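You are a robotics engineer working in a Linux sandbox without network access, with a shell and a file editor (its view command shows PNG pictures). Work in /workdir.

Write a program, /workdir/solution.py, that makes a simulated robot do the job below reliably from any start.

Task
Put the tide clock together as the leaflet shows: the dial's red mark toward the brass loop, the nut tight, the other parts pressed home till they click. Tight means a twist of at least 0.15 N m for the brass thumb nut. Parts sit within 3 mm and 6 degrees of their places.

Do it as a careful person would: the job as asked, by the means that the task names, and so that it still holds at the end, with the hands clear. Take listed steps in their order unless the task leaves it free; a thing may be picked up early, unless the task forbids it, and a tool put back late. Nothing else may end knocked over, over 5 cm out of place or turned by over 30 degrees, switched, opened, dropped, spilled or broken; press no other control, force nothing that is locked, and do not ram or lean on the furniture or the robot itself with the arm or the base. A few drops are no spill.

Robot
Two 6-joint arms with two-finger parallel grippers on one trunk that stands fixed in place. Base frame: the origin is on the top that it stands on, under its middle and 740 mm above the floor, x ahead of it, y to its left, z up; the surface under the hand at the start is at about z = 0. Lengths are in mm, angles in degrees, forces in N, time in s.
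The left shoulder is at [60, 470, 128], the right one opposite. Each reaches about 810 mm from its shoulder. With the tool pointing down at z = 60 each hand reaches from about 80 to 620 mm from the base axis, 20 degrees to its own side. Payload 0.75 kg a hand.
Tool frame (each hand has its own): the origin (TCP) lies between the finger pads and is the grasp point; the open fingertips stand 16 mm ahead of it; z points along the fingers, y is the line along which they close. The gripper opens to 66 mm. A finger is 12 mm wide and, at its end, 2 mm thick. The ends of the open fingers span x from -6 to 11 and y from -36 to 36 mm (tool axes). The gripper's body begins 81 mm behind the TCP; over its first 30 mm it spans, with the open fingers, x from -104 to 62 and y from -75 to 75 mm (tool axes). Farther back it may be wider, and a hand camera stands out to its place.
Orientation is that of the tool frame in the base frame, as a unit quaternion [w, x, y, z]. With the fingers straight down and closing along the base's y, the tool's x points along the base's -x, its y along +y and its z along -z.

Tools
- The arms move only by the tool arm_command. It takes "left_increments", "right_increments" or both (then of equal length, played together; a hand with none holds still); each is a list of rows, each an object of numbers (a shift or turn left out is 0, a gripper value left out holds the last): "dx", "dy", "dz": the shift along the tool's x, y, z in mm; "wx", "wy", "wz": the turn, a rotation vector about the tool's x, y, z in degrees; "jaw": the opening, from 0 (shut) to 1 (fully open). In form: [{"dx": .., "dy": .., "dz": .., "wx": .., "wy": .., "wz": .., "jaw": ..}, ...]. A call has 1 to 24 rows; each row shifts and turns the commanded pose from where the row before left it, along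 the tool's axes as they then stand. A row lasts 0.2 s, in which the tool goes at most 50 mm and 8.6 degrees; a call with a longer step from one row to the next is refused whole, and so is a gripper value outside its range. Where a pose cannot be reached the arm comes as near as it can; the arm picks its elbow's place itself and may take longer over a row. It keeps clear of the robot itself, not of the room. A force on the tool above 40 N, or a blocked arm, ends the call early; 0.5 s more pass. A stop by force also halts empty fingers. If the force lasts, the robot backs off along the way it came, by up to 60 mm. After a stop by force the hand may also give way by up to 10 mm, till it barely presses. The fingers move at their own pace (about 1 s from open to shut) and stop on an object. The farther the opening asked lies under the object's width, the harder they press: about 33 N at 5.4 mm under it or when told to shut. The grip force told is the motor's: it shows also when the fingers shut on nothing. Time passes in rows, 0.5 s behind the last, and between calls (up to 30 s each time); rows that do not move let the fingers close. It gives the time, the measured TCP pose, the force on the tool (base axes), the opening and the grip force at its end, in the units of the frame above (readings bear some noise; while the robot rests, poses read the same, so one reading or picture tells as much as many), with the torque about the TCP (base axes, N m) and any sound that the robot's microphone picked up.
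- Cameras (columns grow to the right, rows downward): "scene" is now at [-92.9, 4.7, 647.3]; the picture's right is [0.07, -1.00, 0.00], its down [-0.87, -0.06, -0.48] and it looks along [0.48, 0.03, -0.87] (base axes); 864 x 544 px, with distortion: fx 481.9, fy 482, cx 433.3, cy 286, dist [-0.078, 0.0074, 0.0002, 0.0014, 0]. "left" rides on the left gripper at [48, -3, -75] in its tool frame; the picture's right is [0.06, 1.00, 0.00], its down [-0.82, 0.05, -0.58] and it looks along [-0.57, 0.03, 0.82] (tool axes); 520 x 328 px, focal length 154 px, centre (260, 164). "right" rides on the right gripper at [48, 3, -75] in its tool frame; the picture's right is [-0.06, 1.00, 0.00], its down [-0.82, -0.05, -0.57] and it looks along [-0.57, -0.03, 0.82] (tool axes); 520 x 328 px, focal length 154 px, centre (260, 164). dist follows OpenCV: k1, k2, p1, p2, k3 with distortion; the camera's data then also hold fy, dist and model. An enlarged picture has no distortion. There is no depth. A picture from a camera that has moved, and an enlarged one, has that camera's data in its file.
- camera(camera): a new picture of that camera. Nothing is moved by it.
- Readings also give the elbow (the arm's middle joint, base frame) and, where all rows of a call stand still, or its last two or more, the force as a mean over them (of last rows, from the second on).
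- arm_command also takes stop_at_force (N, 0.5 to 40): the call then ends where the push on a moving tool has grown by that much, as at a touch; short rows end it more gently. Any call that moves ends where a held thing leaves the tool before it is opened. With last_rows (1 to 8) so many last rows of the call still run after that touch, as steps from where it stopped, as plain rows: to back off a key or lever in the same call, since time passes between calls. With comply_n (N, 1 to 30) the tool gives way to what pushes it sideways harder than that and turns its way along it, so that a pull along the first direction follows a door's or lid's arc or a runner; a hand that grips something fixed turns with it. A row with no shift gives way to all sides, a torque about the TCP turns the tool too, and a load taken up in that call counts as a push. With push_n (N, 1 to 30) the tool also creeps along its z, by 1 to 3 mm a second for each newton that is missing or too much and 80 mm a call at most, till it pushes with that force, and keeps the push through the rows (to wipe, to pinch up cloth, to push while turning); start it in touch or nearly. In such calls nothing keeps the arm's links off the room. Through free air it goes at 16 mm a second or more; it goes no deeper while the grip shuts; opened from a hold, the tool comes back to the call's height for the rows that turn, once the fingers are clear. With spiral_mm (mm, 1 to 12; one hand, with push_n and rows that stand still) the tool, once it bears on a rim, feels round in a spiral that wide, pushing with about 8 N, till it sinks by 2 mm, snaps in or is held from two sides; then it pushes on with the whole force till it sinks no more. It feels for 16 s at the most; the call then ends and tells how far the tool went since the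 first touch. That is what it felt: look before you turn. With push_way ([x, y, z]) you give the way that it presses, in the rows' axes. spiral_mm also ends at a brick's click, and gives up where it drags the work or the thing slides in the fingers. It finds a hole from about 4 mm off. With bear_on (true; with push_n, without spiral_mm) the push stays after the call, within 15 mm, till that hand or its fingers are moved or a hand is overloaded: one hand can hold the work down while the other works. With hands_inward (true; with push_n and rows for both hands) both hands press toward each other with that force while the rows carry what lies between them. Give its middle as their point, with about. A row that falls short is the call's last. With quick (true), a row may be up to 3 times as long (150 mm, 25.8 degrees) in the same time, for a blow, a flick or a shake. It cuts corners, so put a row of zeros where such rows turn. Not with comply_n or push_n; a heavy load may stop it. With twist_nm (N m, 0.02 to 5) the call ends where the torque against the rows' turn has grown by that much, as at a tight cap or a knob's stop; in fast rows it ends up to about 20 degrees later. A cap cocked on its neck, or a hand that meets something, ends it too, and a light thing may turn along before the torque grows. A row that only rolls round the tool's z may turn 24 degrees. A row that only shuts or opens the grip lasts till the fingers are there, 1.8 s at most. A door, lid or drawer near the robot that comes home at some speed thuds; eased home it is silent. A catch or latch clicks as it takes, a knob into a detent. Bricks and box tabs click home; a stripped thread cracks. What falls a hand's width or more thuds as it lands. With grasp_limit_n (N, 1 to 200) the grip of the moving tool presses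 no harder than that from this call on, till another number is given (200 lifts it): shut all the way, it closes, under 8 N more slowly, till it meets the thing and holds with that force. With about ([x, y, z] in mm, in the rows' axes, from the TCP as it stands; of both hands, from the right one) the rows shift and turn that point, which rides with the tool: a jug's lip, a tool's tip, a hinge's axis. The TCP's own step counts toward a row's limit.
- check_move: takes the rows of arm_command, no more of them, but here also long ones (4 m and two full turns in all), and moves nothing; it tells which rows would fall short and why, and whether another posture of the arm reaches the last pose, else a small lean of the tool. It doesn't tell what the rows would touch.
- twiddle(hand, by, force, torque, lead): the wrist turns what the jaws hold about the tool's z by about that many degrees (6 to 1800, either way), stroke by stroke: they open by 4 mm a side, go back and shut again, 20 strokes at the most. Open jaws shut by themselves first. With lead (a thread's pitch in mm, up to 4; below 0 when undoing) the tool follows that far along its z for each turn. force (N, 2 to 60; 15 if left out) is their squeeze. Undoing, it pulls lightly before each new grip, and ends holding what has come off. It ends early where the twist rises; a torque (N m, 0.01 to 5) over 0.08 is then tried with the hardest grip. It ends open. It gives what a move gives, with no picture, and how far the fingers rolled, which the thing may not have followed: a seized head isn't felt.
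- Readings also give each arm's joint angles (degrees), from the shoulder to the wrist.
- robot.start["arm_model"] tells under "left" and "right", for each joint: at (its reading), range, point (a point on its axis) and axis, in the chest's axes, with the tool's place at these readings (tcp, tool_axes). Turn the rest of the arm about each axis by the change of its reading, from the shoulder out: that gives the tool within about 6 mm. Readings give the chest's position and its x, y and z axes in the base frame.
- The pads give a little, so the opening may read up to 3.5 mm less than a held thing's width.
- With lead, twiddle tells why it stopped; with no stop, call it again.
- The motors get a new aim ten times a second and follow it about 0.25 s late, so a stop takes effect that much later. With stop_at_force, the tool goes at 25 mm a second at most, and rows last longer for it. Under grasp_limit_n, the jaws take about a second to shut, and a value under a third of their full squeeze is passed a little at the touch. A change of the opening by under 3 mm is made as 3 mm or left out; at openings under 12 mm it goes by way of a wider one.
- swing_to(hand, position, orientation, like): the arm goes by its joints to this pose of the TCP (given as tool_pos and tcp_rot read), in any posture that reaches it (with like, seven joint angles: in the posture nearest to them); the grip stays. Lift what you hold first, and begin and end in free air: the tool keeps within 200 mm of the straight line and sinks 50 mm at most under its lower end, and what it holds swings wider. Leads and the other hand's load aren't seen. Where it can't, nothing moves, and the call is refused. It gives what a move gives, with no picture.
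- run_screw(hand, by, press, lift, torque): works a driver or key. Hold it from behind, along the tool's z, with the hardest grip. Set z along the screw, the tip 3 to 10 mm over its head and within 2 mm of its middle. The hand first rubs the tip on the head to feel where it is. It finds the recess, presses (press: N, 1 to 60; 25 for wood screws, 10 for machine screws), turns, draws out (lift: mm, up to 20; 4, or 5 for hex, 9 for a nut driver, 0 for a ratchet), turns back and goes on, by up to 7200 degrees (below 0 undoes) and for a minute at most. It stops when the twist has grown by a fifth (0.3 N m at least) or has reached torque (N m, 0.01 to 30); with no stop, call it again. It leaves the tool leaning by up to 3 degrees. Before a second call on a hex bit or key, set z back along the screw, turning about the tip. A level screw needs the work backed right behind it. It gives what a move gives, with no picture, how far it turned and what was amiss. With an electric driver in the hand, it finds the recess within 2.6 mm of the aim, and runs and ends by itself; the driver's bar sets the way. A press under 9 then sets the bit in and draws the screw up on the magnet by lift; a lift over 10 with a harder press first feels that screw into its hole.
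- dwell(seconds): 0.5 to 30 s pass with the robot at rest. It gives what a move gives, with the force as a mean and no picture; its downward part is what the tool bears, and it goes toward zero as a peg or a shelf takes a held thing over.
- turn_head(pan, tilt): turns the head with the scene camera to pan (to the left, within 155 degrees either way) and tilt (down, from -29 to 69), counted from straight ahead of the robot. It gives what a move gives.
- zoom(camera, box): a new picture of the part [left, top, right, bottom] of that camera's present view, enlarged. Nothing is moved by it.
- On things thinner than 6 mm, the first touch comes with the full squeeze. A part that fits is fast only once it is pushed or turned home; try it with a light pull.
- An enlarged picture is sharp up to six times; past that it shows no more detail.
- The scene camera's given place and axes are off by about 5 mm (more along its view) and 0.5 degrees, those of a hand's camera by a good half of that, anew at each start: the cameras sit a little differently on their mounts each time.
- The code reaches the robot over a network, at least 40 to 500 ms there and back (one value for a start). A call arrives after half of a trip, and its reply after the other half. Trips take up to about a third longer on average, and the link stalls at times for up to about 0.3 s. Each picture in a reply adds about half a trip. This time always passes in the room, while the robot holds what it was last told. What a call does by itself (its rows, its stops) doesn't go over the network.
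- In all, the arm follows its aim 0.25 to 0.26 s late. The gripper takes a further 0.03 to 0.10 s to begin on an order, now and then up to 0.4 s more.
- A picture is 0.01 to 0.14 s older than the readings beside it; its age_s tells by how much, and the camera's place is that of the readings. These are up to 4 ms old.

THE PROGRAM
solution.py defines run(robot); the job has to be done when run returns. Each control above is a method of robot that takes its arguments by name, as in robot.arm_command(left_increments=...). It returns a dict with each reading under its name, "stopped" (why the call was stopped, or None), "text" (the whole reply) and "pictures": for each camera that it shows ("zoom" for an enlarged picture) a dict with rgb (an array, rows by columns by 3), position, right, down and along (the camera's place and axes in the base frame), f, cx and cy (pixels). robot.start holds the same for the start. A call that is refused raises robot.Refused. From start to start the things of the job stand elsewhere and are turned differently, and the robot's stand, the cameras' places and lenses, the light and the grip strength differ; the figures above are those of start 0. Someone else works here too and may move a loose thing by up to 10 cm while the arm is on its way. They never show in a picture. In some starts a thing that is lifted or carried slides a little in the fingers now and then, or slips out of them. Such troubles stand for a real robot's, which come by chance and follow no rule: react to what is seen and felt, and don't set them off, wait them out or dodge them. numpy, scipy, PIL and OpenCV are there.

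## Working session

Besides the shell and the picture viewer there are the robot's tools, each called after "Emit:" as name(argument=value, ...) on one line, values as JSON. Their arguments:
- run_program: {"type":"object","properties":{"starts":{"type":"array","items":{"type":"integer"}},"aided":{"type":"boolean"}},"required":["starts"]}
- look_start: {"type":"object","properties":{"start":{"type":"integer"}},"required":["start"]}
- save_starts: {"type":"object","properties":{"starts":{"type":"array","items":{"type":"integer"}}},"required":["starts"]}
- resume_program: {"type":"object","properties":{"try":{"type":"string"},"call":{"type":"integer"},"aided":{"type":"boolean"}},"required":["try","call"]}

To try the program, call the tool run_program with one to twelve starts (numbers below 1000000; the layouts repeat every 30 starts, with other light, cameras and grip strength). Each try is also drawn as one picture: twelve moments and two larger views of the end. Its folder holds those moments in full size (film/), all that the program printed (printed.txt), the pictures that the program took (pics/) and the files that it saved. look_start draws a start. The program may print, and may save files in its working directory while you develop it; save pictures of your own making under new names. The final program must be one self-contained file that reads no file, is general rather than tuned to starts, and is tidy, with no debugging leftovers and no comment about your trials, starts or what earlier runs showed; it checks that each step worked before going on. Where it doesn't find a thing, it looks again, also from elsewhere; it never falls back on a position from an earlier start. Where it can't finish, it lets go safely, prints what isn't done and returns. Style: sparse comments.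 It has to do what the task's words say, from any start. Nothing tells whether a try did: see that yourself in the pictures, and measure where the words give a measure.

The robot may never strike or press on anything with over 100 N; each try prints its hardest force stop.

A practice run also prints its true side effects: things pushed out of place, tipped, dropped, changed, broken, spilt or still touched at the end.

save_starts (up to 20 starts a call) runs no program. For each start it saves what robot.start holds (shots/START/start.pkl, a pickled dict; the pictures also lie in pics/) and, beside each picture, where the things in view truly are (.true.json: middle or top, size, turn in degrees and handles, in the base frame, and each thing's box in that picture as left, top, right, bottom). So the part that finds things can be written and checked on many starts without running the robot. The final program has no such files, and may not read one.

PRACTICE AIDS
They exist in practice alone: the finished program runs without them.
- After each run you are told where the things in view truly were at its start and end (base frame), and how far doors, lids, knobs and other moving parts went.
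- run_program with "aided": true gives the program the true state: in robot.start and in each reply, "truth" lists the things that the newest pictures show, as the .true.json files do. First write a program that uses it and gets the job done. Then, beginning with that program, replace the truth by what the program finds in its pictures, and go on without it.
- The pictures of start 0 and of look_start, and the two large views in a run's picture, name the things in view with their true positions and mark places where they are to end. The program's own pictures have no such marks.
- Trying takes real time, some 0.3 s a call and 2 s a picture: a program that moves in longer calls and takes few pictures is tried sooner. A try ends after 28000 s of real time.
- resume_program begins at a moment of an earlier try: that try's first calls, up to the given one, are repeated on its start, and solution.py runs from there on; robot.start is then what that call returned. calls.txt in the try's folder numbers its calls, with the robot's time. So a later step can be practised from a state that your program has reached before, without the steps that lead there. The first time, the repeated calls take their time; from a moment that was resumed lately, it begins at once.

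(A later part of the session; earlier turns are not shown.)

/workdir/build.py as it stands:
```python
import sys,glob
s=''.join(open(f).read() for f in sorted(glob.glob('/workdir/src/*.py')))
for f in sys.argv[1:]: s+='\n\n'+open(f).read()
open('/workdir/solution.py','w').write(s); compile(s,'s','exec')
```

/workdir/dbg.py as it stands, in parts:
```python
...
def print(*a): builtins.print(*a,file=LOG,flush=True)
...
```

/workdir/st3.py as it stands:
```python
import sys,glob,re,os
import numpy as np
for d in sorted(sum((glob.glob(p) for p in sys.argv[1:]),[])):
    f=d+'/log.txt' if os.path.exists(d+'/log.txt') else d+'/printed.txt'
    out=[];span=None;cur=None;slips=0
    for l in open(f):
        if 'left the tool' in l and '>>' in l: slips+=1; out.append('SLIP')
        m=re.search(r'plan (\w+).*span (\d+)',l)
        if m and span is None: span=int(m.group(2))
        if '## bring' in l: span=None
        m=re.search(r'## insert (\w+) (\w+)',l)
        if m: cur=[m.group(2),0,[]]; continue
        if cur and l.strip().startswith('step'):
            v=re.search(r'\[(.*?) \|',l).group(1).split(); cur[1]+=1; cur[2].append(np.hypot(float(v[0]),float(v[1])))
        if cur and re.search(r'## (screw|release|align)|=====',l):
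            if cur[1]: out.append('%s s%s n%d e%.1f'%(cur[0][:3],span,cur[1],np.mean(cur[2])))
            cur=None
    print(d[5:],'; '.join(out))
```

Emit:
run_program(starts=[68,71,72,74,76,77,78,79,60,62,63,65])

```text
start 68: the program ran to its end; ended at 861 s after 632 calls; force stops 0; side effects: none; picture: runs/035_start68/film.png
truly, at the start (base frame, mm): tide clock case middle [335.0, 166.0, 21.0], turned -102.0 degrees; tide dial middle [386.0, 442.0, 6.0], turned -75.0 degrees; clock cell middle [150.0, 229.0, 7.0], turned -49.0 degrees; clock movement middle [230.0, 402.0, 23.0], turned -126.0 degrees; brass thumb nut middle [35.0, 288.0, 4.0], turned -162.0 degrees; red clock hand middle [100.0, 153.0, 6.0], turned -78.0 degrees; blue clock rim middle [335.0, -96.0, 9.0], turned -86.0 degrees; table mill box middle [370.0, -490.0, 95.0], turned -90.0 degrees; ring burr middle [410.0, -370.0, 10.0], turned -90.0 degrees; leaflet middle [589.0, -490.0, 133.0], turned -90.0 degrees; cone burr middle [320.0, -370.0, 13.0], turned -90.0 degrees; green hopper middle [405.0, -275.0, 25.0], turned -90.0 degrees; white sleeve middle [310.0, -290.0, 11.0], turned -90.0 degrees; black crank middle [330.0, -653.0, 11.0], turned -90.0 degrees; grounds tray middle [210.0, -309.0, 19.0], turned -180.0 degrees
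truly, at the end (base frame, mm): tide clock case middle [334.0, 168.0, 21.0], turned -102.0 degrees; tide dial middle [319.0, 171.0, 35.0], turned -102.0 degrees; clock movement middle [319.0, 171.0, 35.0], turned -102.0 degrees; brass thumb nut middle [319.0, 171.0, 45.0], turned -27.0 degrees; red clock hand middle [338.0, 167.0, 57.0], turned -102.0 degrees; blue clock rim middle [319.0, 171.0, 45.0], turned -88.0 degrees; grounds tray middle [210.0, -309.0, 19.0], turned -180.0 degrees; white sleeve middle [310.0, -290.0, 11.0], turned -90.0 degrees; cone burr middle [320.0, -370.0, 13.0], turned -90.0 degrees; green hopper middle [405.0, -275.0, 25.0], turned -90.0 degrees; table mill box middle [370.0, -490.0, 95.0], turned -90.0 degrees; ring burr middle [410.0, -370.0, 10.0], turned -90.0 degrees; cell cradle middle [205.0, -15.0, 7.0], turned -90.0 degrees
undone []

start 71: the program ran to its end; ended at 731 s after 518 calls; force stops 0; side effects: none; picture: runs/035_start71/film.png
truly, at the start (base frame, mm): tide clock case middle [406.0, 24.0, 21.0], turned -87.0 degrees; tide dial middle [431.0, 212.0, 6.0], turned -95.0 degrees; clock cell middle [179.0, 33.0, 7.0], turned 171.0 degrees; clock movement middle [275.0, 302.0, 23.0], turned -132.0 degrees; brass thumb nut middle [165.0, 156.0, 4.0], turned 67.0 degrees; red clock hand middle [158.0, -192.0, 6.0], turned -58.0 degrees; blue clock rim middle [415.0, -202.0, 9.0], turned -83.0 degrees; cell cradle middle [255.0, -115.0, 7.0], turned -90.0 degrees; green hopper middle [455.0, -375.0, 25.0], turned -90.0 degrees; white sleeve middle [360.0, -390.0, 11.0], turned -90.0 degrees; leaflet middle [630.0, -13.0, 133.0], turned -91.0 degrees; grounds tray middle [260.0,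 -409.0, 19.0], turned -180.0 degrees; cone burr middle [370.0, -470.0, 13.0], turned -90.0 degrees; ring burr middle [460.0, -470.0, 10.0], turned -90.0 degrees
truly, at the end (base frame, mm): tide clock case middle [405.0, 26.0, 21.0], turned -88.0 degrees; tide dial middle [391.0, 25.0, 35.0], turned -88.0 degrees; clock movement middle [390.0, 26.0, 35.0], turned -178.0 degrees; brass thumb nut middle [390.0, 26.0, 45.0], turned -176.0 degrees; red clock hand middle [409.0, 26.0, 57.0], turned -88.0 degrees; blue clock rim middle [390.0, 26.0, 45.0], turned -91.0 degrees; grounds tray middle [260.0, -409.0, 19.0], turned -180.0 degrees; white sleeve middle [360.0, -390.0, 11.0], turned -90.0 degrees; cell cradle middle [255.0, -115.0, 7.0], turned -90.0 degrees; cone burr middle [370.0, -470.0, 13.0], turned -90.0 degrees; green hopper middle [455.0, -375.0, 25.0], turned -90.0 degrees; ring burr middle [460.0, -470.0, 10.0], turned -90.0 degrees; table mill box middle [420.0, -590.0, 95.0], turned -90.0 degrees
undone []

start 72: the program ran to its end; ended at 736 s after 573 calls; force stops 0; side effects: none; picture: runs/035_start72/film.png
truly, at the start (base frame, mm): tide clock case middle [390.0, 23.0, 21.0], turned -91.0 degrees; tide dial middle [440.0, 243.0, 6.0], turned 176.0 degrees; clock cell middle [108.0, -168.0, 7.0], turned -60.0 degrees; clock movement middle [142.0, 172.0, 23.0], turned 93.0 degrees; brass thumb nut middle [279.0, 269.0, 4.0], turned -31.0 degrees; red clock hand middle [148.0, -24.0, 6.0], turned -112.0 degrees; blue clock rim middle [399.0, -200.0, 9.0], turned -113.0 degrees; cell cradle middle [255.0, -115.0, 7.0], turned -90.0 degrees; green hopper middle [455.0, -375.0, 25.0], turned -90.0 degrees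; white sleeve middle [360.0, -390.0, 11.0], turned -90.0 degrees; grounds tray middle [260.0, -409.0, 19.0], turned -180.0 degrees; leaflet middle [639.0, 20.0, 133.0], turned -90.0 degrees; cone burr middle [370.0, -470.0, 13.0], turned -90.0 degrees; ring burr middle [460.0, -470.0, 10.0], turned -90.0 degrees; table mill box middle [420.0, -590.0, 95.0], turned -90.0 degrees
truly, at the end (base frame, mm): tide clock case middle [391.0, 23.0, 21.0], turned -90.0 degrees; tide dial middle [376.0, 24.0, 35.0], turned -90.0 degrees; brass thumb nut middle [376.0, 23.0, 45.0], turned 66.0 degrees; red clock hand middle [395.0, 23.0, 57.0], turned -91.0 degrees; blue clock rim middle [376.0, 23.0, 45.0], turned -124.0 degrees; grounds tray middle [260.0, -409.0, 19.0], turned -180.0 degrees; white sleeve middle [360.0, -390.0, 11.0], turned -90.0 degrees; cell cradle middle [255.0, -115.0, 7.0], turned -90.0 degrees; cone burr middle [370.0, -470.0, 13.0], turned -90.0 degrees; green hopper middle [455.0, -375.0, 25.0], turned -90.0 degrees; ring burr middle [460.0, -470.0, 10.0], turned -90.0 degrees; table mill box middle [420.0, -590.0, 95.0], turned -90.0 degrees
undone []

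start 74: the program ran to its end; ended at 1118 s after 688 calls; force stops 0; side effects: none; picture: runs/035_start74/film.png
truly, at the start (base frame, mm): tide clock case middle [408.0, 17.0, 21.0], turned -91.0 degrees; tide dial middle [348.0, 351.0, 6.0], turned 18.0 degrees; clock cell middle [314.0, 162.0, 7.0], turned 3.0 degrees; clock movement middle [234.0, -23.0, 23.0], turned -94.0 degrees; brass thumb nut middle [177.0, 352.0, 4.0], turned 6.0 degrees; red clock hand middle [149.0, -220.0, 6.0], turned 104.0 degrees; blue clock rim middle [415.0, -184.0, 9.0], turned -86.0 degrees; cell cradle middle [255.0, -115.0, 7.0], turned -90.0 degrees; leaflet middle [626.0, 34.0, 133.0], turned -91.0 degrees; green hopper middle [455.0, -375.0, 25.0], turned -90.0 degrees; white sleeve middle [360.0, -390.0, 11.0], turned -90.0 degrees; grounds tray middle [260.0, -409.0, 19.0], turned -180.0 degrees
truly, at the end (base frame, mm): tide clock case middle [406.0, 21.0, 21.0], turned -90.0 degrees; tide dial middle [392.0, 21.0, 35.0], turned -90.0 degrees; clock cell middle [442.0, 21.0, 21.0], turned -90.0 degrees; clock movement middle [391.0, 21.0, 35.0], turned -90.0 degrees; brass thumb nut middle [391.0, 21.0, 45.0], turned 101.0 degrees; red clock hand middle [410.0, 21.0, 57.0], turned -90.0 degrees; blue clock rim middle [391.0, 21.0, 45.0], turned -94.0 degrees; grounds tray middle [260.0, -409.0, 19.0], turned -180.0 degrees; white sleeve middle [360.0, -390.0, 11.0], turned -90.0 degrees; cell cradle middle [255.0, -115.0, 7.0], turned -90.0 degrees; cone burr middle [370.0, -470.0, 13.0], turned -90.0 degrees; green hopper middle [455.0, -375.0, 25.0], turned -90.0 degrees; ring burr middle [460.0, -470.0, 10.0], turned -90.0 degrees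; table mill box middle [420.0, -590.0, 95.0], turned -90.0 degrees
undone []

start 76: the program ran to its end; ended at 754 s after 514 calls; force stops 0; side effects: none; picture: runs/035_start76/film.png
truly, at the start (base frame, mm): tide clock case middle [400.0, 37.0, 21.0], turned 179.0 degrees; tide dial middle [313.0, 339.0, 6.0], turned -118.0 degrees; clock cell middle [116.0, -181.0, 7.0], turned 130.0 degrees; clock movement middle [244.0, 119.0, 23.0], turned 21.0 degrees; brass thumb nut middle [173.0, 185.0, 4.0], turned 58.0 degrees; red clock hand middle [183.0, 7.0, 6.0], turned 121.0 degrees; blue clock rim middle [383.0, -189.0, 9.0], turned -91.0 degrees; cell cradle middle [255.0, -115.0, 7.0], turned -90.0 degrees; green hopper middle [455.0, -375.0, 25.0], turned -90.0 degrees; white sleeve middle [360.0, -390.0, 11.0], turned -90.0 degrees; grounds tray middle [260.0, -409.0, 19.0], turned -180.0 degrees; leaflet middle [618.0, -15.0, 133.0], turned -88.0 degrees; cone burr middle [370.0, -470.0, 13.0], turned -90.0 degrees; ring burr middle [460.0, -470.0, 10.0], turned -90.0 degrees; table mill box middle [420.0, -590.0, 95.0], turned -90.0 degrees
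truly, at the end (base frame, mm): tide clock case middle [398.0, 40.0, 21.0], turned -180.0 degrees; tide dial middle [398.0, 55.0, 35.0], turned -180.0 degrees; clock movement middle [398.0, 55.0, 35.0], turned 0.0 degrees; brass thumb nut middle [398.0, 55.0, 45.0], turned -176.0 degrees; red clock hand middle [398.0, 36.0, 57.0], turned 180.0 degrees; blue clock rim middle [398.0, 55.0, 45.0], turned -90.0 degrees; grounds tray middle [260.0, -409.0, 19.0], turned -180.0 degrees; white sleeve middle [360.0, -390.0, 11.0], turned -90.0 degrees; cell cradle middle [255.0, -115.0, 7.0], turned -90.0 degrees; cone burr middle [370.0, -470.0, 13.0], turned -90.0 degrees; green hopper middle [455.0, -375.0, 25.0], turned -90.0 degrees; ring burr middle [460.0, -470.0, 10.0], turned -90.0 degrees; table mill box middle [420.0, -590.0, 95.0], turned -90.0 degrees
undone []

start 77: the program ran to its end; ended at 1800 s after 1078 calls; force stops 0; side effects: none; picture: runs/035_start77/film.png
truly, at the start (base frame, mm): tide clock case middle [406.0, 38.0, 21.0], turned -94.0 degrees; tide dial middle [430.0, 244.0, 6.0], turned -92.0 degrees; clock cell middle [183.0, -93.0, 7.0], turned -50.0 degrees; clock movement middle [267.0, 246.0, 23.0], turned 129.0 degrees; brass thumb nut middle [257.0, 95.0, 4.0], turned 66.0 degrees; red clock hand middle [180.0, -190.0, 6.0], turned 176.0 degrees; blue clock rim middle [403.0, -176.0, 9.0], turned 171.0 degrees; cell cradle middle [255.0, -115.0, 7.0], turned -90.0 degrees; white sleeve middle [360.0, -390.0, 11.0], turned -90.0 degrees; leaflet middle [631.0, 10.0, 133.0], turned -88.0 degrees; grounds tray middle [260.0, -409.0, 19.0], turned -180.0 degrees; green hopper middle [455.0, -375.0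, 25.0], turned -90.0 degrees; cone burr middle [370.0, -470.0, 13.0], turned -90.0 degrees; ring burr middle [460.0, -470.0, 10.0], turned -90.0 degrees
truly, at the end (base frame, mm): tide clock case middle [403.0, 43.0, 21.0], turned -93.0 degrees; tide dial middle [389.0, 43.0, 35.0], turned -93.0 degrees; brass thumb nut middle [388.0, 43.0, 45.0], turned -178.0 degrees; red clock hand middle [407.0, 42.0, 57.0], turned -94.0 degrees; blue clock rim middle [388.0, 43.0, 45.0], turned 177.0 degrees; grounds tray middle [260.0, -409.0, 19.0], turned -180.0 degrees; white sleeve middle [360.0, -390.0, 11.0], turned -90.0 degrees; cell cradle middle [255.0, -115.0, 7.0], turned -90.0 degrees; cone burr middle [370.0, -470.0, 13.0], turned -90.0 degrees; green hopper middle [455.0, -375.0, 25.0], turned -90.0 degrees; ring burr middle [460.0, -470.0, 10.0], turned -90.0 degrees; table mill box middle [420.0, -590.0, 95.0], turned -90.0 degrees
undone []

start 78: the program ran to its end; ended at 724 s after 535 calls; force stops 0; side effects: none; picture: runs/035_start78/film.png
truly, at the start (base frame, mm): tide clock case middle [368.0, 81.0, 21.0], turned -94.0 degrees; tide dial middle [420.0, 270.0, 6.0], turned -90.0 degrees; clock cell middle [197.0, -95.0, 7.0], turned 174.0 degrees; clock movement middle [192.0, 171.0, 23.0], turned -82.0 degrees; brass thumb nut middle [444.0, 386.0, 4.0], turned -18.0 degrees; red clock hand middle [137.0, 38.0, 6.0], turned 141.0 degrees; blue clock rim middle [394.0, -115.0, 9.0], turned -89.0 degrees; cell cradle middle [255.0, -65.0, 7.0], turned -90.0 degrees; leaflet middle [622.0, 92.0, 133.0], turned -93.0 degrees; white sleeve middle [360.0, -340.0, 11.0], turned -90.0 degrees; grounds tray middle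 [260.0, -359.0, 19.0], turned -180.0 degrees; green hopper middle [455.0, -325.0, 25.0], turned -90.0 degrees; cone burr middle [370.0, -420.0, 13.0], turned -90.0 degrees
truly, at the end (base frame, mm): tide clock case middle [370.0, 81.0, 21.0], turned -94.0 degrees; tide dial middle [356.0, 82.0, 35.0], turned -94.0 degrees; brass thumb nut middle [355.0, 82.0, 45.0], turned 28.0 degrees; red clock hand middle [374.0, 81.0, 57.0], turned -94.0 degrees; blue clock rim middle [355.0, 82.0, 45.0], turned -82.0 degrees; grounds tray middle [260.0, -359.0, 19.0], turned -180.0 degrees; white sleeve middle [360.0, -340.0, 11.0], turned -90.0 degrees; cone burr middle [370.0, -420.0, 13.0], turned -90.0 degrees; green hopper middle [455.0, -325.0, 25.0], turned -90.0 degrees; cell cradle middle [255.0, -65.0, 7.0], turned -90.0 degrees; ring burr middle [460.0, -420.0, 10.0], turned -90.0 degrees; table mill box middle [420.0, -540.0, 95.0], turned -90.0 degrees
undone []

start 79: the program ran to its end; ended at 686 s after 545 calls; force stops 0; side effects: none; picture: runs/035_start79/film.png
truly, at the start (base frame, mm): tide clock case middle [413.0, 11.0, 21.0], turned -90.0 degrees; tide dial middle [334.0, 196.0, 6.0], turned -172.0 degrees; clock cell middle [220.0, -47.0, 7.0], turned -58.0 degrees; clock movement middle [252.0, 31.0, 23.0], turned 15.0 degrees; brass thumb nut middle [316.0, 345.0, 4.0], turned -49.0 degrees; red clock hand middle [106.0, -34.0, 6.0], turned 60.0 degrees; blue clock rim middle [416.0, -189.0, 9.0], turned -89.0 degrees; cell cradle middle [255.0, -115.0, 7.0], turned -90.0 degrees; white sleeve middle [360.0, -390.0, 11.0], turned -90.0 degrees; green hopper middle [455.0, -375.0, 25.0], turned -90.0 degrees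; grounds tray middle [260.0, -409.0, 19.0], turned -180.0 degrees; leaflet middle [639.0, 20.0, 133.0], turned -90.0 degrees; cone burr middle [370.0, -470.0, 13.0], turned -90.0 degrees; ring burr middle [460.0, -470.0, 10.0], turned -90.0 degrees
truly, at the end (base frame, mm): tide clock case middle [412.0, 12.0, 21.0], turned -90.0 degrees; tide dial middle [397.0, 12.0, 35.0], turned -90.0 degrees; clock cell middle [447.0, 12.0, 22.0], turned -90.0 degrees; clock movement middle [397.0, 12.0, 35.0], turned 0.0 degrees; brass thumb nut middle [397.0, 12.0, 45.0], turned -8.0 degrees; red clock hand middle [416.0, 12.0, 57.0], turned -90.0 degrees; blue clock rim middle [397.0, 12.0, 45.0], turned -99.0 degrees; grounds tray middle [260.0, -409.0, 19.0], turned -180.0 degrees; white sleeve middle [360.0, -390.0, 11.0], turned -90.0 degrees; cell cradle middle [255.0, -115.0, 7.0], turned -90.0 degrees; cone burr middle [370.0, -470.0, 13.0], turned -90.0 degrees; green hopper middle [455.0, -375.0, 25.0], turned -90.0 degrees; ring burr middle [460.0, -470.0, 10.0], turned -90.0 degrees; table mill box middle [420.0, -590.0, 95.0], turned -90.0 degrees
undone []

start 60: the program ran to its end; ended at 681 s after 527 calls; force stops 0; side effects: none; picture: runs/035_start60/film.png
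truly, at the start (base frame, mm): tide clock case middle [371.0, 64.0, 21.0], turned -87.0 degrees; tide dial middle [378.0, 294.0, 6.0], turned -119.0 degrees; clock cell middle [201.0, 32.0, 7.0], turned 15.0 degrees; clock movement middle [200.0, 293.0, 23.0], turned 37.0 degrees; brass thumb nut middle [216.0, 166.0, 4.0], turned -1.0 degrees; red clock hand middle [118.0, -179.0, 6.0], turned -65.0 degrees; blue clock rim middle [376.0, -156.0, 9.0], turned -80.0 degrees; cell cradle middle [205.0, -65.0, 7.0], turned -90.0 degrees; green hopper middle [405.0, -325.0, 25.0], turned -90.0 degrees; leaflet middle [589.0, 70.0, 133.0], turned -90.0 degrees; white sleeve middle [310.0, -340.0, 11.0], turned -90.0 degrees; grounds tray middle [210.0, -359.0, 19.0], turned -180.0 degrees; cone burr middle [320.0, -420.0, 13.0], turned -90.0 degrees; ring burr middle [410.0, -420.0, 10.0], turned -90.0 degrees
truly, at the end (base frame, mm): tide clock case middle [366.0, 68.0, 21.0], turned -88.0 degrees; tide dial middle [351.0, 67.0, 35.0], turned -88.0 degrees; clock cell middle [402.0, 70.0, 20.0], turned -87.0 degrees; clock movement middle [351.0, 67.0, 35.0], turned 92.0 degrees; brass thumb nut middle [351.0, 67.0, 45.0], turned 101.0 degrees; red clock hand middle [370.0, 68.0, 57.0], turned -89.0 degrees; blue clock rim middle [351.0, 67.0, 45.0], turned -66.0 degrees; grounds tray middle [210.0, -359.0, 19.0], turned -180.0 degrees; white sleeve middle [310.0, -340.0, 11.0], turned -90.0 degrees; cone burr middle [320.0, -420.0, 13.0], turned -90.0 degrees; green hopper middle [405.0, -325.0, 25.0], turned -90.0 degrees; ring burr middle [410.0, -420.0, 10.0], turned -90.0 degrees; cell cradle middle [205.0, -65.0, 7.0], turned -90.0 degrees; table mill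 box middle [370.0, -540.0, 95.0], turned -90.0 degrees
undone []

start 62: the program ran to its end; ended at 826 s after 579 calls; force stops 0; side effects: none; picture: runs/035_start62/film.png
truly, at the start (base frame, mm): tide clock case middle [382.0, 108.0, 21.0], turned 65.0 degrees; tide dial middle [505.0, 340.0, 6.0], turned -77.0 degrees; clock cell middle [180.0, 126.0, 7.0], turned -14.0 degrees; clock movement middle [181.0, -7.0, 23.0], turned 127.0 degrees; brass thumb nut middle [144.0, 243.0, 4.0], turned 0.0 degrees; red clock hand middle [171.0, -200.0, 6.0], turned -89.0 degrees; blue clock rim middle [396.0, -141.0, 9.0], turned -88.0 degrees; cell cradle middle [255.0, -115.0, 7.0], turned -90.0 degrees; leaflet middle [635.0, -15.0, 133.0], turned -90.0 degrees; green hopper middle [455.0, -375.0, 25.0], turned -90.0 degrees; white sleeve middle [360.0, -390.0, 11.0], turned -90.0 degrees; grounds tray middle [260.0, -409.0, 19.0], turned -180.0 degrees
truly, at the end (base frame, mm): tide clock case middle [379.0, 107.0, 21.0], turned 64.0 degrees; tide dial middle [393.0, 100.0, 35.0], turned 65.0 degrees; brass thumb nut middle [393.0, 100.0, 45.0], turned 110.0 degrees; red clock hand middle [376.0, 109.0, 57.0], turned 64.0 degrees; blue clock rim middle [393.0, 100.0, 45.0], turned -109.0 degrees; grounds tray middle [260.0, -409.0, 19.0], turned -180.0 degrees; white sleeve middle [360.0, -390.0, 11.0], turned -90.0 degrees; cell cradle middle [255.0, -115.0, 7.0], turned -90.0 degrees; cone burr middle [370.0, -470.0, 13.0], turned -90.0 degrees; green hopper middle [455.0, -375.0, 25.0], turned -90.0 degrees; ring burr middle [460.0, -470.0, 10.0], turned -90.0 degrees; table mill box middle [420.0, -590.0, 95.0], turned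 -90.0 degrees
undone []

start 63: the program ran to its end; ended at 858 s after 695 calls; force stops 0; side effects: none; picture: runs/035_start63/film.png
truly, at the start (base frame, mm): tide clock case middle [348.0, 89.0, 21.0], turned -81.0 degrees; tide dial middle [380.0, 390.0, 6.0], turned 22.0 degrees; clock cell middle [119.0, 189.0, 7.0], turned -149.0 degrees; clock movement middle [286.0, 241.0, 23.0], turned -140.0 degrees; brass thumb nut middle [99.0, -3.0, 4.0], turned -82.0 degrees; red clock hand middle [148.0, -189.0, 6.0], turned 86.0 degrees; blue clock rim middle [341.0, -163.0, 9.0], turned -84.0 degrees; cell cradle middle [205.0, -65.0, 7.0], turned -90.0 degrees; leaflet middle [589.0, 70.0, 133.0], turned -90.0 degrees; green hopper middle [405.0, -325.0, 25.0], turned -90.0 degrees; white sleeve middle [310.0, -340.0, 11.0], turned -90.0 degrees; grounds tray middle [210.0, -359.0, 19.0], turned -180.0 degrees; cone burr middle [320.0, -420.0, 13.0], turned -90.0 degrees; ring burr middle [410.0, -420.0, 10.0], turned -90.0 degrees
truly, at the end (base frame, mm): tide clock case middle [344.0, 93.0, 21.0], turned -82.0 degrees; tide dial middle [330.0, 90.0, 35.0], turned -81.0 degrees; clock movement middle [330.0, 91.0, 35.0], turned -172.0 degrees; brass thumb nut middle [330.0, 91.0, 45.0], turned -16.0 degrees; red clock hand middle [348.0, 93.0, 57.0], turned -81.0 degrees; blue clock rim middle [330.0, 91.0, 45.0], turned -86.0 degrees; grounds tray middle [210.0, -359.0, 19.0], turned -180.0 degrees; white sleeve middle [310.0, -340.0, 11.0], turned -90.0 degrees; cone burr middle [320.0, -420.0, 13.0], turned -90.0 degrees; green hopper middle [405.0, -325.0, 25.0], turned -90.0 degrees; ring burr middle [410.0, -420.0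, 10.0], turned -90.0 degrees; cell cradle middle [205.0, -65.0, 7.0], turned -90.0 degrees; table mill box middle [370.0, -540.0, 95.0], turned -90.0 degrees
undone []

start 65: the program ran to its end; ended at 621 s after 492 calls; force stops 0; side effects: none; picture: runs/035_start65/film.png
truly, at the start (base frame, mm): tide clock case middle [334.0, 38.0, 21.0], turned -80.0 degrees; tide dial middle [267.0, 319.0, 6.0], turned 2.0 degrees; clock cell middle [197.0, -196.0, 7.0], turned 18.0 degrees; clock movement middle [146.0, 48.0, 23.0], turned -110.0 degrees; brass thumb nut middle [46.0, 143.0, 4.0], turned 74.0 degrees; red clock hand middle [121.0, -143.0, 6.0], turned -37.0 degrees; blue clock rim middle [353.0, -208.0, 9.0], turned -88.0 degrees; leaflet middle [575.0, 104.0, 133.0], turned -86.0 degrees; cell cradle middle [205.0, -115.0, 7.0], turned -90.0 degrees; green hopper middle [405.0, -375.0, 25.0], turned -90.0 degrees; white sleeve middle [310.0, -390.0, 11.0], turned -90.0 degrees; grounds tray middle [210.0, -409.0, 19.0], turned -180.0 degrees; cone burr middle [320.0, -470.0, 13.0], turned -90.0 degrees; ring burr middle [410.0, -470.0, 10.0], turned -90.0 degrees
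truly, at the end (base frame, mm): tide clock case middle [332.0, 41.0, 21.0], turned -80.0 degrees; tide dial middle [318.0, 38.0, 35.0], turned -80.0 degrees; brass thumb nut middle [318.0, 39.0, 45.0], turned -140.0 degrees; red clock hand middle [336.0, 42.0, 57.0], turned -80.0 degrees; blue clock rim middle [318.0, 39.0, 45.0], turned -86.0 degrees; grounds tray middle [210.0, -409.0, 19.0], turned -180.0 degrees; white sleeve middle [310.0, -390.0, 11.0], turned -90.0 degrees; green hopper middle [405.0, -375.0, 25.0], turned -90.0 degrees; cell cradle middle [205.0, -115.0, 7.0], turned -90.0 degrees; cone burr middle [320.0, -470.0, 13.0], turned -90.0 degrees; ring burr middle [410.0, -470.0, 10.0], turned -90.0 degrees; table mill box middle [370.0, -590.0, 95.0], turned -90.0 degrees; leaflet middle [575.0, 104.0, 133.0], turned -86.0 degrees
undone []
```

```bash
cd /workdir; for d in runs/035_start*; do echo "--- $d"; grep -E "^[a-zA-Z]|>>|## (set_down|press|fasten)" $d/log.txt | grep -v CHECKPOINT | grep -v "heard: snap$" | cut -c1-120; echo "snaps $(grep -c 'heard: snap' $d/log.txt) BAD $(grep -c BAD $d/log.txt)"; done; python3 st3.py 'runs/035_*'
```

```text
--- runs/035_start60
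  ## press rim call 484 t 614
The clock is together.
snaps 4 BAD 10
--- runs/035_start62
  ## set_down right hand  call 395 t 553
  ## press rim call 538 t 756
The clock is together.
snaps 4 BAD 7
--- runs/035_start63
hand: the hand doesn't go onto its seat
  ## set_down right hand  call 524 t 631
  ## press rim call 652 t 795
The clock is together.
snaps 4 BAD 10
--- runs/035_start65
  ## press rim call 452 t 558
The clock is together.
snaps 4 BAD 7
--- runs/035_start68
movement: the case or the movement can't be made out
  ## set_down left movement  call 129 t 168
    >> 222 arm_command stopped in row 5 (left hand): the held thing left the tool; the commanded pose is now the measure
dial: stopped in row 5 (left hand): the held thing left the tool; the commanded pose is now the measured one
    >> 249 arm_command stopped in row 8 (left hand): the held thing left the tool; the commanded pose is now the measure
dial: stopped in row 8 (left hand): the held thing left the tool; the commanded pose is now the measured one
dial: the dial isn't where it was
  ## press rim call 581 t 769
The clock is together.
snaps 4 BAD 14
--- runs/035_start71
movement: the movement isn't where it was
  ## press rim call 478 t 662
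The clock is together.
snaps 4 BAD 11
--- runs/035_start72
    >> 437 arm_command stopped in row 4 (right hand): the held thing left the tool; the commanded pose is now the measur
rim: stopped in row 4 (right hand): the held thing left the tool; the commanded pose is now the measured one
    >> 465 arm_command stopped in row 5 (right hand): the held thing left the tool; the commanded pose is now the measur
rim: stopped in row 5 (right hand): the held thing left the tool; the commanded pose is now the measured one
  ## press rim call 532 t 672
The clock is together.
snaps 4 BAD 8
--- runs/035_start74
dial: the case or the dial can't be made out
  ## set_down left dial  call 157 t 243
dial: the dial isn't where it was
    >> 210 arm_command stopped in row 6 (right hand): the held thing left the tool; the commanded pose is now the measur
dial: stopped in row 6 (right hand): the held thing left the tool; the commanded pose is now the measured one
    >> 240 arm_command stopped in row 13 (right hand): the held thing left the tool; the commanded pose is now the measu
dial: stopped in row 13 (right hand): the held thing left the tool; the commanded pose is now the measured one
    >> 266 arm_command stopped in row 3 (left hand): the held thing left the tool; the commanded pose is now the measure
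dial: stopped in row 3 (left hand): the held thing left the tool; the commanded pose is now the measured one
  ## press rim call 643 t 1034
The clock is together.
snaps 4 BAD 17
--- runs/035_start76
  ## press rim call 470 t 677
The clock is together.
snaps 4 BAD 9
--- runs/035_start77
    >> 102 arm_command stopped in row 11 (left hand): the held thing left the tool; the commanded pose is now the measur
movement: stopped in row 11 (left hand): the held thing left the tool; the commanded pose is now the measured one
  ## set_down left movement  call 301 t 509
  ## set_down right movement  call 612 t 1137
  ## press rim call 1035 t 1728
The clock is together.
snaps 4 BAD 1067
--- runs/035_start78
nut: the nut isn't where it was
  ## press rim call 491 t 653
The clock is together.
snaps 4 BAD 9
--- runs/035_start79
movement: the movement isn't where it was
  ## press rim call 505 t 624
The clock is together.
snaps 4 BAD 8
035_start60 cel s507 n11 e0.7; mov s518 n17 e0.5; dia s527 n20 e0.8; nut s524 n14 e0.9; han s582 n25 e0.9; rim s557 n20 e1.0
035_start62 cel s528 n13 e0.6; mov s521 n17 e0.9; dia s531 n19 e0.7; nut s527 n25 e0.9; han s526 n21 e1.2; rim s580 n26 e0.9
035_start63 cel s477 n11 e0.8; mov s486 n15 e0.5; dia s494 n34 e1.0; nut s493 n13 e0.8; han s587 n101 e0.8; han s482 n14 e0.8; rim s570 n18 e1.3
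035_start65 cel s575 n14 e0.8; mov s518 n16 e0.7; dia s527 n24 e1.1; nut s526 n13 e1.0; han s572 n12 e0.9; rim s542 n13 e0.7
035_start68 cel s424 n14 e0.6; mov s414 n19 e0.8; mov s414 n22 e0.7; SLIP; SLIP; dia s428 n21 e0.7; nut s424 n11 e0.7; han s425 n9 e0.7; rim s370 n10 e0.7
035_start71 cel s557 n11 e0.9; mov s568 n12 e0.4; dia s577 n24 e1.0; nut s573 n16 e0.7; han s584 n12 e0.8; rim s559 n17 e0.9
035_start72 cel s556 n24 e1.1; mov s576 n15 e0.7; dia s567 n28 e0.9; nut s564 n14 e0.8; han s567 n8 e0.6; SLIP; SLIP; rim s548 n20 e1.1
035_start74 cel s570 n10 e0.8; mov s577 n21 e1.0; SLIP; SLIP; SLIP; dia s561 n43 e0.8; nut s583 n10 e0.7; han s572 n17 e1.1; rim s555 n15 e1.2
035_start76 cel s591 n23 e0.9; mov s552 n15 e0.8; dia s562 n23 e0.9; nut s558 n13 e0.8; han s557 n17 e0.9; rim s572 n13 e1.2
035_start77 cel s514 n13 e0.8; SLIP; mov s555 n18 e0.9; dia s566 n24 e1.0; nut s562 n12 e1.1; han s579 n21 e1.1; rim s556 n13 e0.9
035_start78 cel s519 n9 e0.7; mov s501 n21 e0.7; dia s511 n26 e0.9; nut s508 n14 e1.6; han s511 n13 e0.6; rim s568 n17 e0.8
035_start79 cel s568 n14 e1.0; mov s551 n15 e0.6; dia s568 n29 e0.8; nut s586 n32 e1.3; han s563 n18 e1.0; rim s553 n7 e0.5
```

```bash
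cd /workdir && awk '/## insert . *(left|right) cell|## insert (left|right) cell/{p=1} p{print} /DONE cell/{exit}' runs/035_start79/log.txt | cut -c1-160; ls runs/035_start79 | grep -v "^L"
```

```text
  ## insert left cell call 42 t 49
  ## approach left cell call 42 t 49
    look 23 left case sup 0.93 mark 1.00 n 228 chi 1 [-0.5 -0.6 0.2 | -0.0 0.0 -0.1] at [391.1  12.3   0.2] -90.0 tilt 0  
    look 24 left cell sup 0.95 mark 0.96 n 64 chi 1 [-0.1 0.1 0.2 | -0.1 -0.0 -0.0] at [441.7  13.2  79.6] -89.8 tilt 18  
    held True [0.1 0.0 -0.2 | -0.0 -0.1 -0.0] w 12.6
    look 25 left case sup 0.94 mark 0.97 n 155 chi 1 [0.0 -0.2 0.1 | -0.0 0.1 -0.1] at [391.6  12.4   0.1] -90.1 tilt 0  
    look 26 left cell sup 0.85 mark 0.68 n 62 chi 3 [-0.1 0.1 0.1 | 0.2 0.0 -0.8] at [440.6  11.6  38.6] -90.9 tilt 18  
    held True [0.1 -0.0 -0.1 | 0.0 -0.0 0.8] w 12.6
      step 51 l [-0.6 0.4 0.2 | 0.1 -0.2 0.0] z 32.8 F [ 0.7 -1.   0.6]
      step 52 l [0.1 -2.4 1.1 | -0.7 -0.3 -0.1] z 33.7 F [ 2.5 -2.8  0.7]
      step 53 l [-1.7 1.8 -0.5 | 0.3 0.4 0.1] z 32.1 F [-1.5  2.3  0. ]
      step 54 l [0.7 -0.1 0.7 | -0.1 -0.3 0.0] z 33.4 F [-0.8  0.7 -0.5]
      step 55 l [-0.3 0.3 0.7 | 0.1 0.0 0.0] z 33.3 F [-3.2  4.5 -1. ]
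      step 56 l [-0.9 -0.2 -2.7 | 0.1 0.3 0.0] z 28.1 F [-3.1  4.7  0.3]
      step 57 l [0.0 -0.8 1.1 | -0.1 0.2 -0.1] z 26.7 F [-2.8  4.7  1. ]
      step 58 l [0.5 -0.8 2.3 | -0.1 0.2 0.1] z 26.5 F [-1.2  0.6  1.8]
      step 59 l [0.2 -0.9 2.0 | 0.1 0.3 0.0] z 26.0 F [-2.4  3.7  1.1]
      step 60 l [0.2 -0.9 2.4 | 0.2 0.4 0.0] z 26.0 F [-1.8  2.8  2.5]
      step 61 l [0.2 -0.9 2.3 | 0.2 0.4 0.0] z 25.8 F [-2.4  2.   3.7]
      step 62 l [0.0 -0.8 2.0 | 0.8 0.3 0.1] z 25.3 F [-2.8  4.6  4.6]
      step 63 l [0.2 -0.1 -0.4 | 0.2 0.2 0.0] z 34.0 F [-2.2  3.5  5.8] load 5
    >> 64 arm_command heard: snap
      step 64 l [-0.3 -0.2 -2.6 | 0.4 0.4 -0.0] z 30.7 F [-0.2  1.1 10.4] load 10
  ## release left cell call 64 t 76
  ## withdraw left cell call 66 t 79
    look 27 left case sup 0.92 mark 0.97 n 291 chi 1 [-0.2 -0.1 0.3 | -0.0 0.0 0.0] at [391.4  12.5   0.3] -90.1 tilt 0  
    look 28 left cell sup 0.77 mark 0.50 n 75 chi 3 [0.6 0.5 -0.0 | -0.0 0.0 0.5] at [442.2  12.   19.6] -89.6 tilt 0  
===== cell 2
CHECKPOINT cell2 call 71
  ## locate case call 74 t 90
    look 29 scene case sup 0.95 mark 1.00 n 370 chi 1 [-0.4 0.2 -0.0 | 0.0 -0.0 0.1] at [391.1  12.7   0. ] -90.0 tilt 0  
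  DONE cell miss [ 0.57 -0.01  0.02  0.51] call 75 t 90 real 118
calls.txt
ck_cell1.pkl
ck_cell2.pkl
ck_dial1.pkl
ck_dial2.pkl
ck_hand1.pkl
ck_hand2.pkl
ck_movement1.pkl
ck_movement2.pkl
ck_movement3.pkl
ck_nut1.pkl
ck_rim1.pkl
ck_rim2.pkl
ck_rim3.pkl
film
film.png
log.txt
pics
printed.txt
rec.pkl
solution.py
```

```bash
cd /workdir && cat > e3.py <<'E'
def run(robot):
    def tell(tag):
        r=robot.camera(camera='scene'); r2=robot.camera(camera='left')
        for t in (r.get('truth') or [])+(r2.get('truth') or []):
            if 'clock cell' in t['name'] or 'case' in t['name']: builtins.print(tag,t)
    tell('a')
    robot.dwell(seconds=3); tell('b')
    robot.arm_command(left_increments=[dict(jaw=0.28)]); tell('c')
E
python3 build.py dbg.py e3.py; sed -n 60,68p runs/035_start79/calls.txt; for d in runs/035_start*; do echo $d; grep -B2 -A1 -m1 "heard: snap" $d/log.txt | cut -c1-120; done
```

```text
60 71.2 s arm_command
61 72.4 s arm_command
62 73.8 s arm_command
63 75.0 s arm_command
64 76.3 s arm_command
65 77.5 s arm_command
66 78.6 s arm_command
67 80.4 s arm_command
68 82.2 s arm_command
runs/035_start60
      step 63 l [0.6 0.1 2.4 | 0.6 0.5 -0.1] z 25.1 F [-0.5  1.8  4.2]
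      step 64 l [-0.3 0.0 -0.4 | 0.0 -0.0 0.0] z 34.7 F [-0.7  3.   6.8] load 5
    >> 65 arm_command heard: snap
      step 65 l [-0.7 0.2 -3.3 | 0.1 0.2 -0.1] z 30.8 F [ 0.6 -0.9 10.4] load 10
runs/035_start62
      step 62 l [0.4 -0.2 2.4 | 0.5 0.2 0.1] z 24.8 F [-3.6  4.9  5.2]
      step 63 l [0.2 -0.1 0.3 | -0.0 0.0 -0.1] z 36.2 F [-2.   3.   6.3] load 5
    >> 64 arm_command heard: snap
      step 64 l [0.0 0.2 -4.0 | 0.3 0.5 -0.1] z 31.6 F [-3.9  3.1 10.3] load 10
runs/035_start63
      step 66 l [0.1 -0.1 0.3 | -0.2 -0.0 0.1] z 35.4 F [-2.2  2.1  8.2] load 5
      step 67 l [-0.4 -0.2 -1.9 | -0.2 0.1 0.1] z 32.8 F [-0.5  0.3  9.9] load 10
    >> 68 arm_command heard: snap
      step 68 l [-0.4 -0.3 -1.3 | -0.2 0.1 0.1] z 30.8 F [-1.6  0.8 15.4] load 14
runs/035_start65
      step 63 r [0.7 1.3 2.3 | -0.7 0.1 -0.1] z 24.8 F [-2.3 -3.4  5.7]
      step 64 r [0.1 -0.2 -0.0 | -0.2 0.1 -0.0] z 35.2 F [-3.4 -7.   6.3] load 5
    >> 65 arm_command heard: snap
      step 65 r [-0.3 -0.1 -3.6 | -0.7 0.4 -0.2] z 30.9 F [-2.6 -5.6  9.3] load 10
runs/035_start68
      step 66 l [0.7 0.2 2.3 | 0.7 -0.1 0.1] z 23.2 F [-1.5  4.2  6.2]
      step 67 l [0.1 0.0 0.3 | -0.2 0.0 0.1] z 34.1 F [-1.1  1.5  9. ] load 5
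    >> 68 arm_command heard: snap
      step 68 l [-0.4 0.2 -3.1 | 0.1 0.2 0.0] z 30.3 F [0.7 1.6 9.4] load 10
runs/035_start71
      step 60 l [1.0 -1.0 2.1 | 0.3 0.7 -0.0] z 24.8 F [-0.1 -0.3  5. ]
      step 61 l [0.0 0.1 0.4 | -0.2 -0.0 0.1] z 36.3 F [-1.5  2.5  6.2] load 5
    >> 62 arm_command heard: snap
      step 62 l [-0.6 0.1 -3.9 | 0.1 0.2 0.0] z 31.7 F [-0.4  0.9  9.7] load 10
runs/035_start72
      step 72 r [0.7 0.6 2.3 | -1.0 0.3 -0.3] z 24.8 F [-3.9 -6.5  6. ]
      step 73 r [0.0 -0.1 -0.1 | 0.1 0.1 -0.1] z 37.6 F [-2.9 -4.2  7.1] load 5
    >> 74 arm_command heard: snap
      step 74 r [-0.4 -0.1 -3.3 | -0.1 0.4 -0.1] z 33.5 F [-1.1 -3.6 11.5] load 10
runs/035_start74
      step 60 l [0.3 0.7 2.3 | 0.6 0.2 -0.0] z 24.3 F [-3.8  4.   5.2]
      step 61 l [0.4 0.5 2.0 | 0.6 0.2 -0.0] z 23.8 F [-1.1  1.7  7.6]
    >> 62 arm_command heard: snap
      step 62 l [-0.3 0.2 -2.1 | 0.1 -0.1 -0.2] z 31.8 F [ 0.1 -1.8  6.3] load 5
runs/035_start76
      step 76 r [0.1 0.0 2.4 | -0.2 0.3 -0.0] z 23.6 F [-5.4 -6.2  5. ]
      step 77 r [0.1 -0.1 0.1 | 0.0 0.0 -0.0] z 35.0 F [-2.  -4.3  7.5] load 5
    >> 78 arm_command heard: snap
      step 78 r [-0.1 -0.7 -2.8 | -0.1 0.2 -0.2] z 31.5 F [-1.7 -4.1 10.9] load 10
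runs/035_start77
      step 66 l [0.8 -0.2 2.4 | 0.1 0.2 -0.0] z 25.0 F [-1.7  2.2  4.8]
      step 67 l [0.0 -0.1 -0.0 | -0.0 0.0 0.2] z 35.4 F [-1.8  2.9  6.7] load 5
    >> 68 arm_command heard: snap
      step 68 l [-0.6 -0.2 -2.9 | 0.3 0.2 -0.1] z 31.8 F [ 0.6 -0.5 12.2] load 10
runs/035_start78
      step 62 l [0.6 -0.2 2.1 | 0.2 0.1 -0.0] z 23.3 F [-1.7  2.1  6.5]
      step 63 l [0.7 -0.3 2.4 | 0.2 0.1 -0.0] z 23.2 F [-0.1  0.3  7.6]
    >> 64 arm_command heard: snap
      step 64 l [-0.7 0.1 -3.0 | 0.2 0.2 -0.1] z 31.0 F [-0.4 -0.5  5.4] load 5
runs/035_start79
      step 62 l [0.0 -0.8 2.0 | 0.8 0.3 0.1] z 25.3 F [-2.8  4.6  4.6]
      step 63 l [0.2 -0.1 -0.4 | 0.2 0.2 0.0] z 34.0 F [-2.2  3.5  5.8] load 5
    >> 64 arm_command heard: snap
      step 64 l [-0.3 -0.2 -2.6 | 0.4 0.4 -0.0] z 30.7 F [-0.2  1.1 10.4] load 10
```

Emit:
resume_program(try="035_start79", call=64, aided=true)

```text
start 79: the program ran to its end; ended at 83 s after 8 calls; force stops 0; side effects: none; picture: runs/036_start79/film.png
truly, at the start (base frame, mm): tide clock case middle [413.0, 11.0, 21.0], turned -90.0 degrees; tide dial middle [334.0, 196.0, 6.0], turned -172.0 degrees; clock cell middle [220.0, -47.0, 7.0], turned -58.0 degrees; clock movement middle [252.0, 31.0, 23.0], turned 15.0 degrees; brass thumb nut middle [316.0, 345.0, 4.0], turned -49.0 degrees; red clock hand middle [106.0, -34.0, 6.0], turned 60.0 degrees; blue clock rim middle [416.0, -189.0, 9.0], turned -89.0 degrees; cell cradle middle [255.0, -115.0, 7.0], turned -90.0 degrees; white sleeve middle [360.0, -390.0, 11.0], turned -90.0 degrees; green hopper middle [455.0, -375.0, 25.0], turned -90.0 degrees; grounds tray middle [260.0, -409.0, 19.0], turned -180.0 degrees; leaflet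 middle [639.0, 20.0, 133.0], turned -90.0 degrees; cone burr middle [370.0, -470.0, 13.0], turned -90.0 degrees; ring burr middle [460.0, -470.0, 10.0], turned -90.0 degrees
truly, at the end (base frame, mm): tide clock case middle [413.0, 10.0, 21.0], turned -90.0 degrees; tide dial middle [334.0, 196.0, 6.0], turned -172.0 degrees; clock cell middle [448.0, 10.0, 21.0], turned -90.0 degrees; clock movement middle [252.0, 31.0, 23.0], turned 15.0 degrees; brass thumb nut middle [316.0, 345.0, 4.0], turned -49.0 degrees; red clock hand middle [106.0, -34.0, 6.0], turned 60.0 degrees; blue clock rim middle [416.0, -189.0, 9.0], turned -89.0 degrees; leaflet middle [639.0, 20.0, 133.0], turned -90.0 degrees; cell cradle middle [255.0, -115.0, 7.0], turned -90.0 degrees; grounds tray middle [260.0, -409.0, 19.0], turned -180.0 degrees; white sleeve middle [360.0, -390.0, 11.0], turned -90.0 degrees; cone burr middle [370.0, -470.0, 13.0], turned -90.0 degrees; green hopper middle [455.0, -375.0, 25.0], turned -90.0 degrees; ring burr middle [460.0, -470.0, 10.0], turned -90.0 degrees; table mill box middle [420.0, -590.0, 95.0], turned -90.0 degrees
a {'name': 'tide clock case', 'centre': [413.0, 10.0, 21.0], 'size': [170.0, 200.0, 41.0], 'yaw': -90.0, 'tilt': 0, 'foot_top_z': [0.0, 41.0]}
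a {'name': 'clock cell', 'centre': [448.0, 10.0, 21.0], 'size': [50.0, 14.0, 14.0], 'yaw': -90.0, 'tilt': 17, 'foot_top_z': [12.0, 30.0]}
a {'name': 'tide clock case', 'centre': [413.0, 10.0, 21.0], 'size': [170.0, 200.0, 41.0], 'yaw': -90.0, 'tilt': 0, 'foot_top_z': [0.0, 41.0]}
a {'name': 'clock cell', 'centre': [448.0, 10.0, 21.0], 'size': [50.0, 14.0, 14.0], 'yaw': -90.0, 'tilt': 17, 'foot_top_z': [12.0, 30.0]}
b {'name': 'tide clock case', 'centre': [413.0, 10.0, 21.0], 'size': [170.0, 200.0, 41.0], 'yaw': -90.0, 'tilt': 0, 'foot_top_z': [0.0, 41.0]}
b {'name': 'clock cell', 'centre': [448.0, 10.0, 21.0], 'size': [50.0, 14.0, 14.0], 'yaw': -90.0, 'tilt': 17, 'foot_top_z': [12.0, 30.0]}
b {'name': 'tide clock case', 'centre': [413.0, 10.0, 21.0], 'size': [170.0, 200.0, 41.0], 'yaw': -90.0, 'tilt': 0, 'foot_top_z': [0.0, 41.0]}
b {'name': 'clock cell', 'centre': [448.0, 10.0, 21.0], 'size': [50.0, 14.0, 14.0], 'yaw': -90.0, 'tilt': 17, 'foot_top_z': [12.0, 30.0]}
c {'name': 'tide clock case', 'centre': [413.0, 10.0, 21.0], 'size': [170.0, 200.0, 41.0], 'yaw': -90.0, 'tilt': 0, 'foot_top_z': [0.0, 41.0]}
c {'name': 'clock cell', 'centre': [448.0, 10.0, 21.0], 'size': [50.0, 14.0, 14.0], 'yaw': -90.0, 'tilt': 17, 'foot_top_z': [12.0, 30.0]}
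c {'name': 'tide clock case', 'centre': [413.0, 10.0, 21.0], 'size': [170.0, 200.0, 41.0], 'yaw': -90.0, 'tilt': 0, 'foot_top_z': [0.0, 41.0]}
c {'name': 'clock cell', 'centre': [448.0, 10.0, 21.0], 'size': [50.0, 14.0, 14.0], 'yaw': -90.0, 'tilt': 17, 'foot_top_z': [12.0, 30.0]}
```

```bash
cd /workdir && for d in runs/033_start*; do echo -n "$d: "; awk '/## withdraw (left|right) cell/{p=1} p&&/look.* cell .*TRUE/{sub(/.*TRUE/,""); print; exit}' $d/log.txt; echo; done | grep -v '^$'; ls runs/036_start79/film; cat start0/pics/000_scene.json | head -c 600
```

```text
runs/033_start30:  [406.  67.  11.] -86.0 24
runs/033_start32:  [350. 123.  10.] 64.0 152
runs/033_start33:  [383.  95.  10.] -80.0 28
runs/033_start38:  [370. 159.  10.] -102.0 28
runs/033_start41:  [441.  25.  10.] -87.0 30
runs/033_start42:  [425.  22.  10.] -91.0 51
runs/033_start44:  [443.  16.  12.] -91.0 82
runs/033_start45:  [380.  88.  11.] -94.0 167
runs/033_start46:  [399.   1.  10.] 179.0 43
runs/033_start47:  [441.  36.  10.] -94.0 61
runs/033_start48:  [404.  78.  10.] -94.0 31
runs/033_start49:  [448.  11.  11.] -90.0 18
00_0s.png
01_5s.png
02_20s.png
03_25s.png
04_37s.png
05_43s.png
06_55s.png
07_61s.png
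08_72s.png
09_76s.png
10_82s.png
11_83s.png
{"position": [-92.9, 4.7, 647.3], "right": [0.0719, -0.9974, 0.0], "down": [-0.8722, -0.0629, -0.485], "along": [0.4837, 0.0349, -0.8745], "f": 481.9, "cx": 433.3, "cy": 286.0, "fy": 482.0, "dist": [-0.078, 0.0074, 0.0002, 0.0014, 0], "model": "radial", "age_s": 0.03}
```

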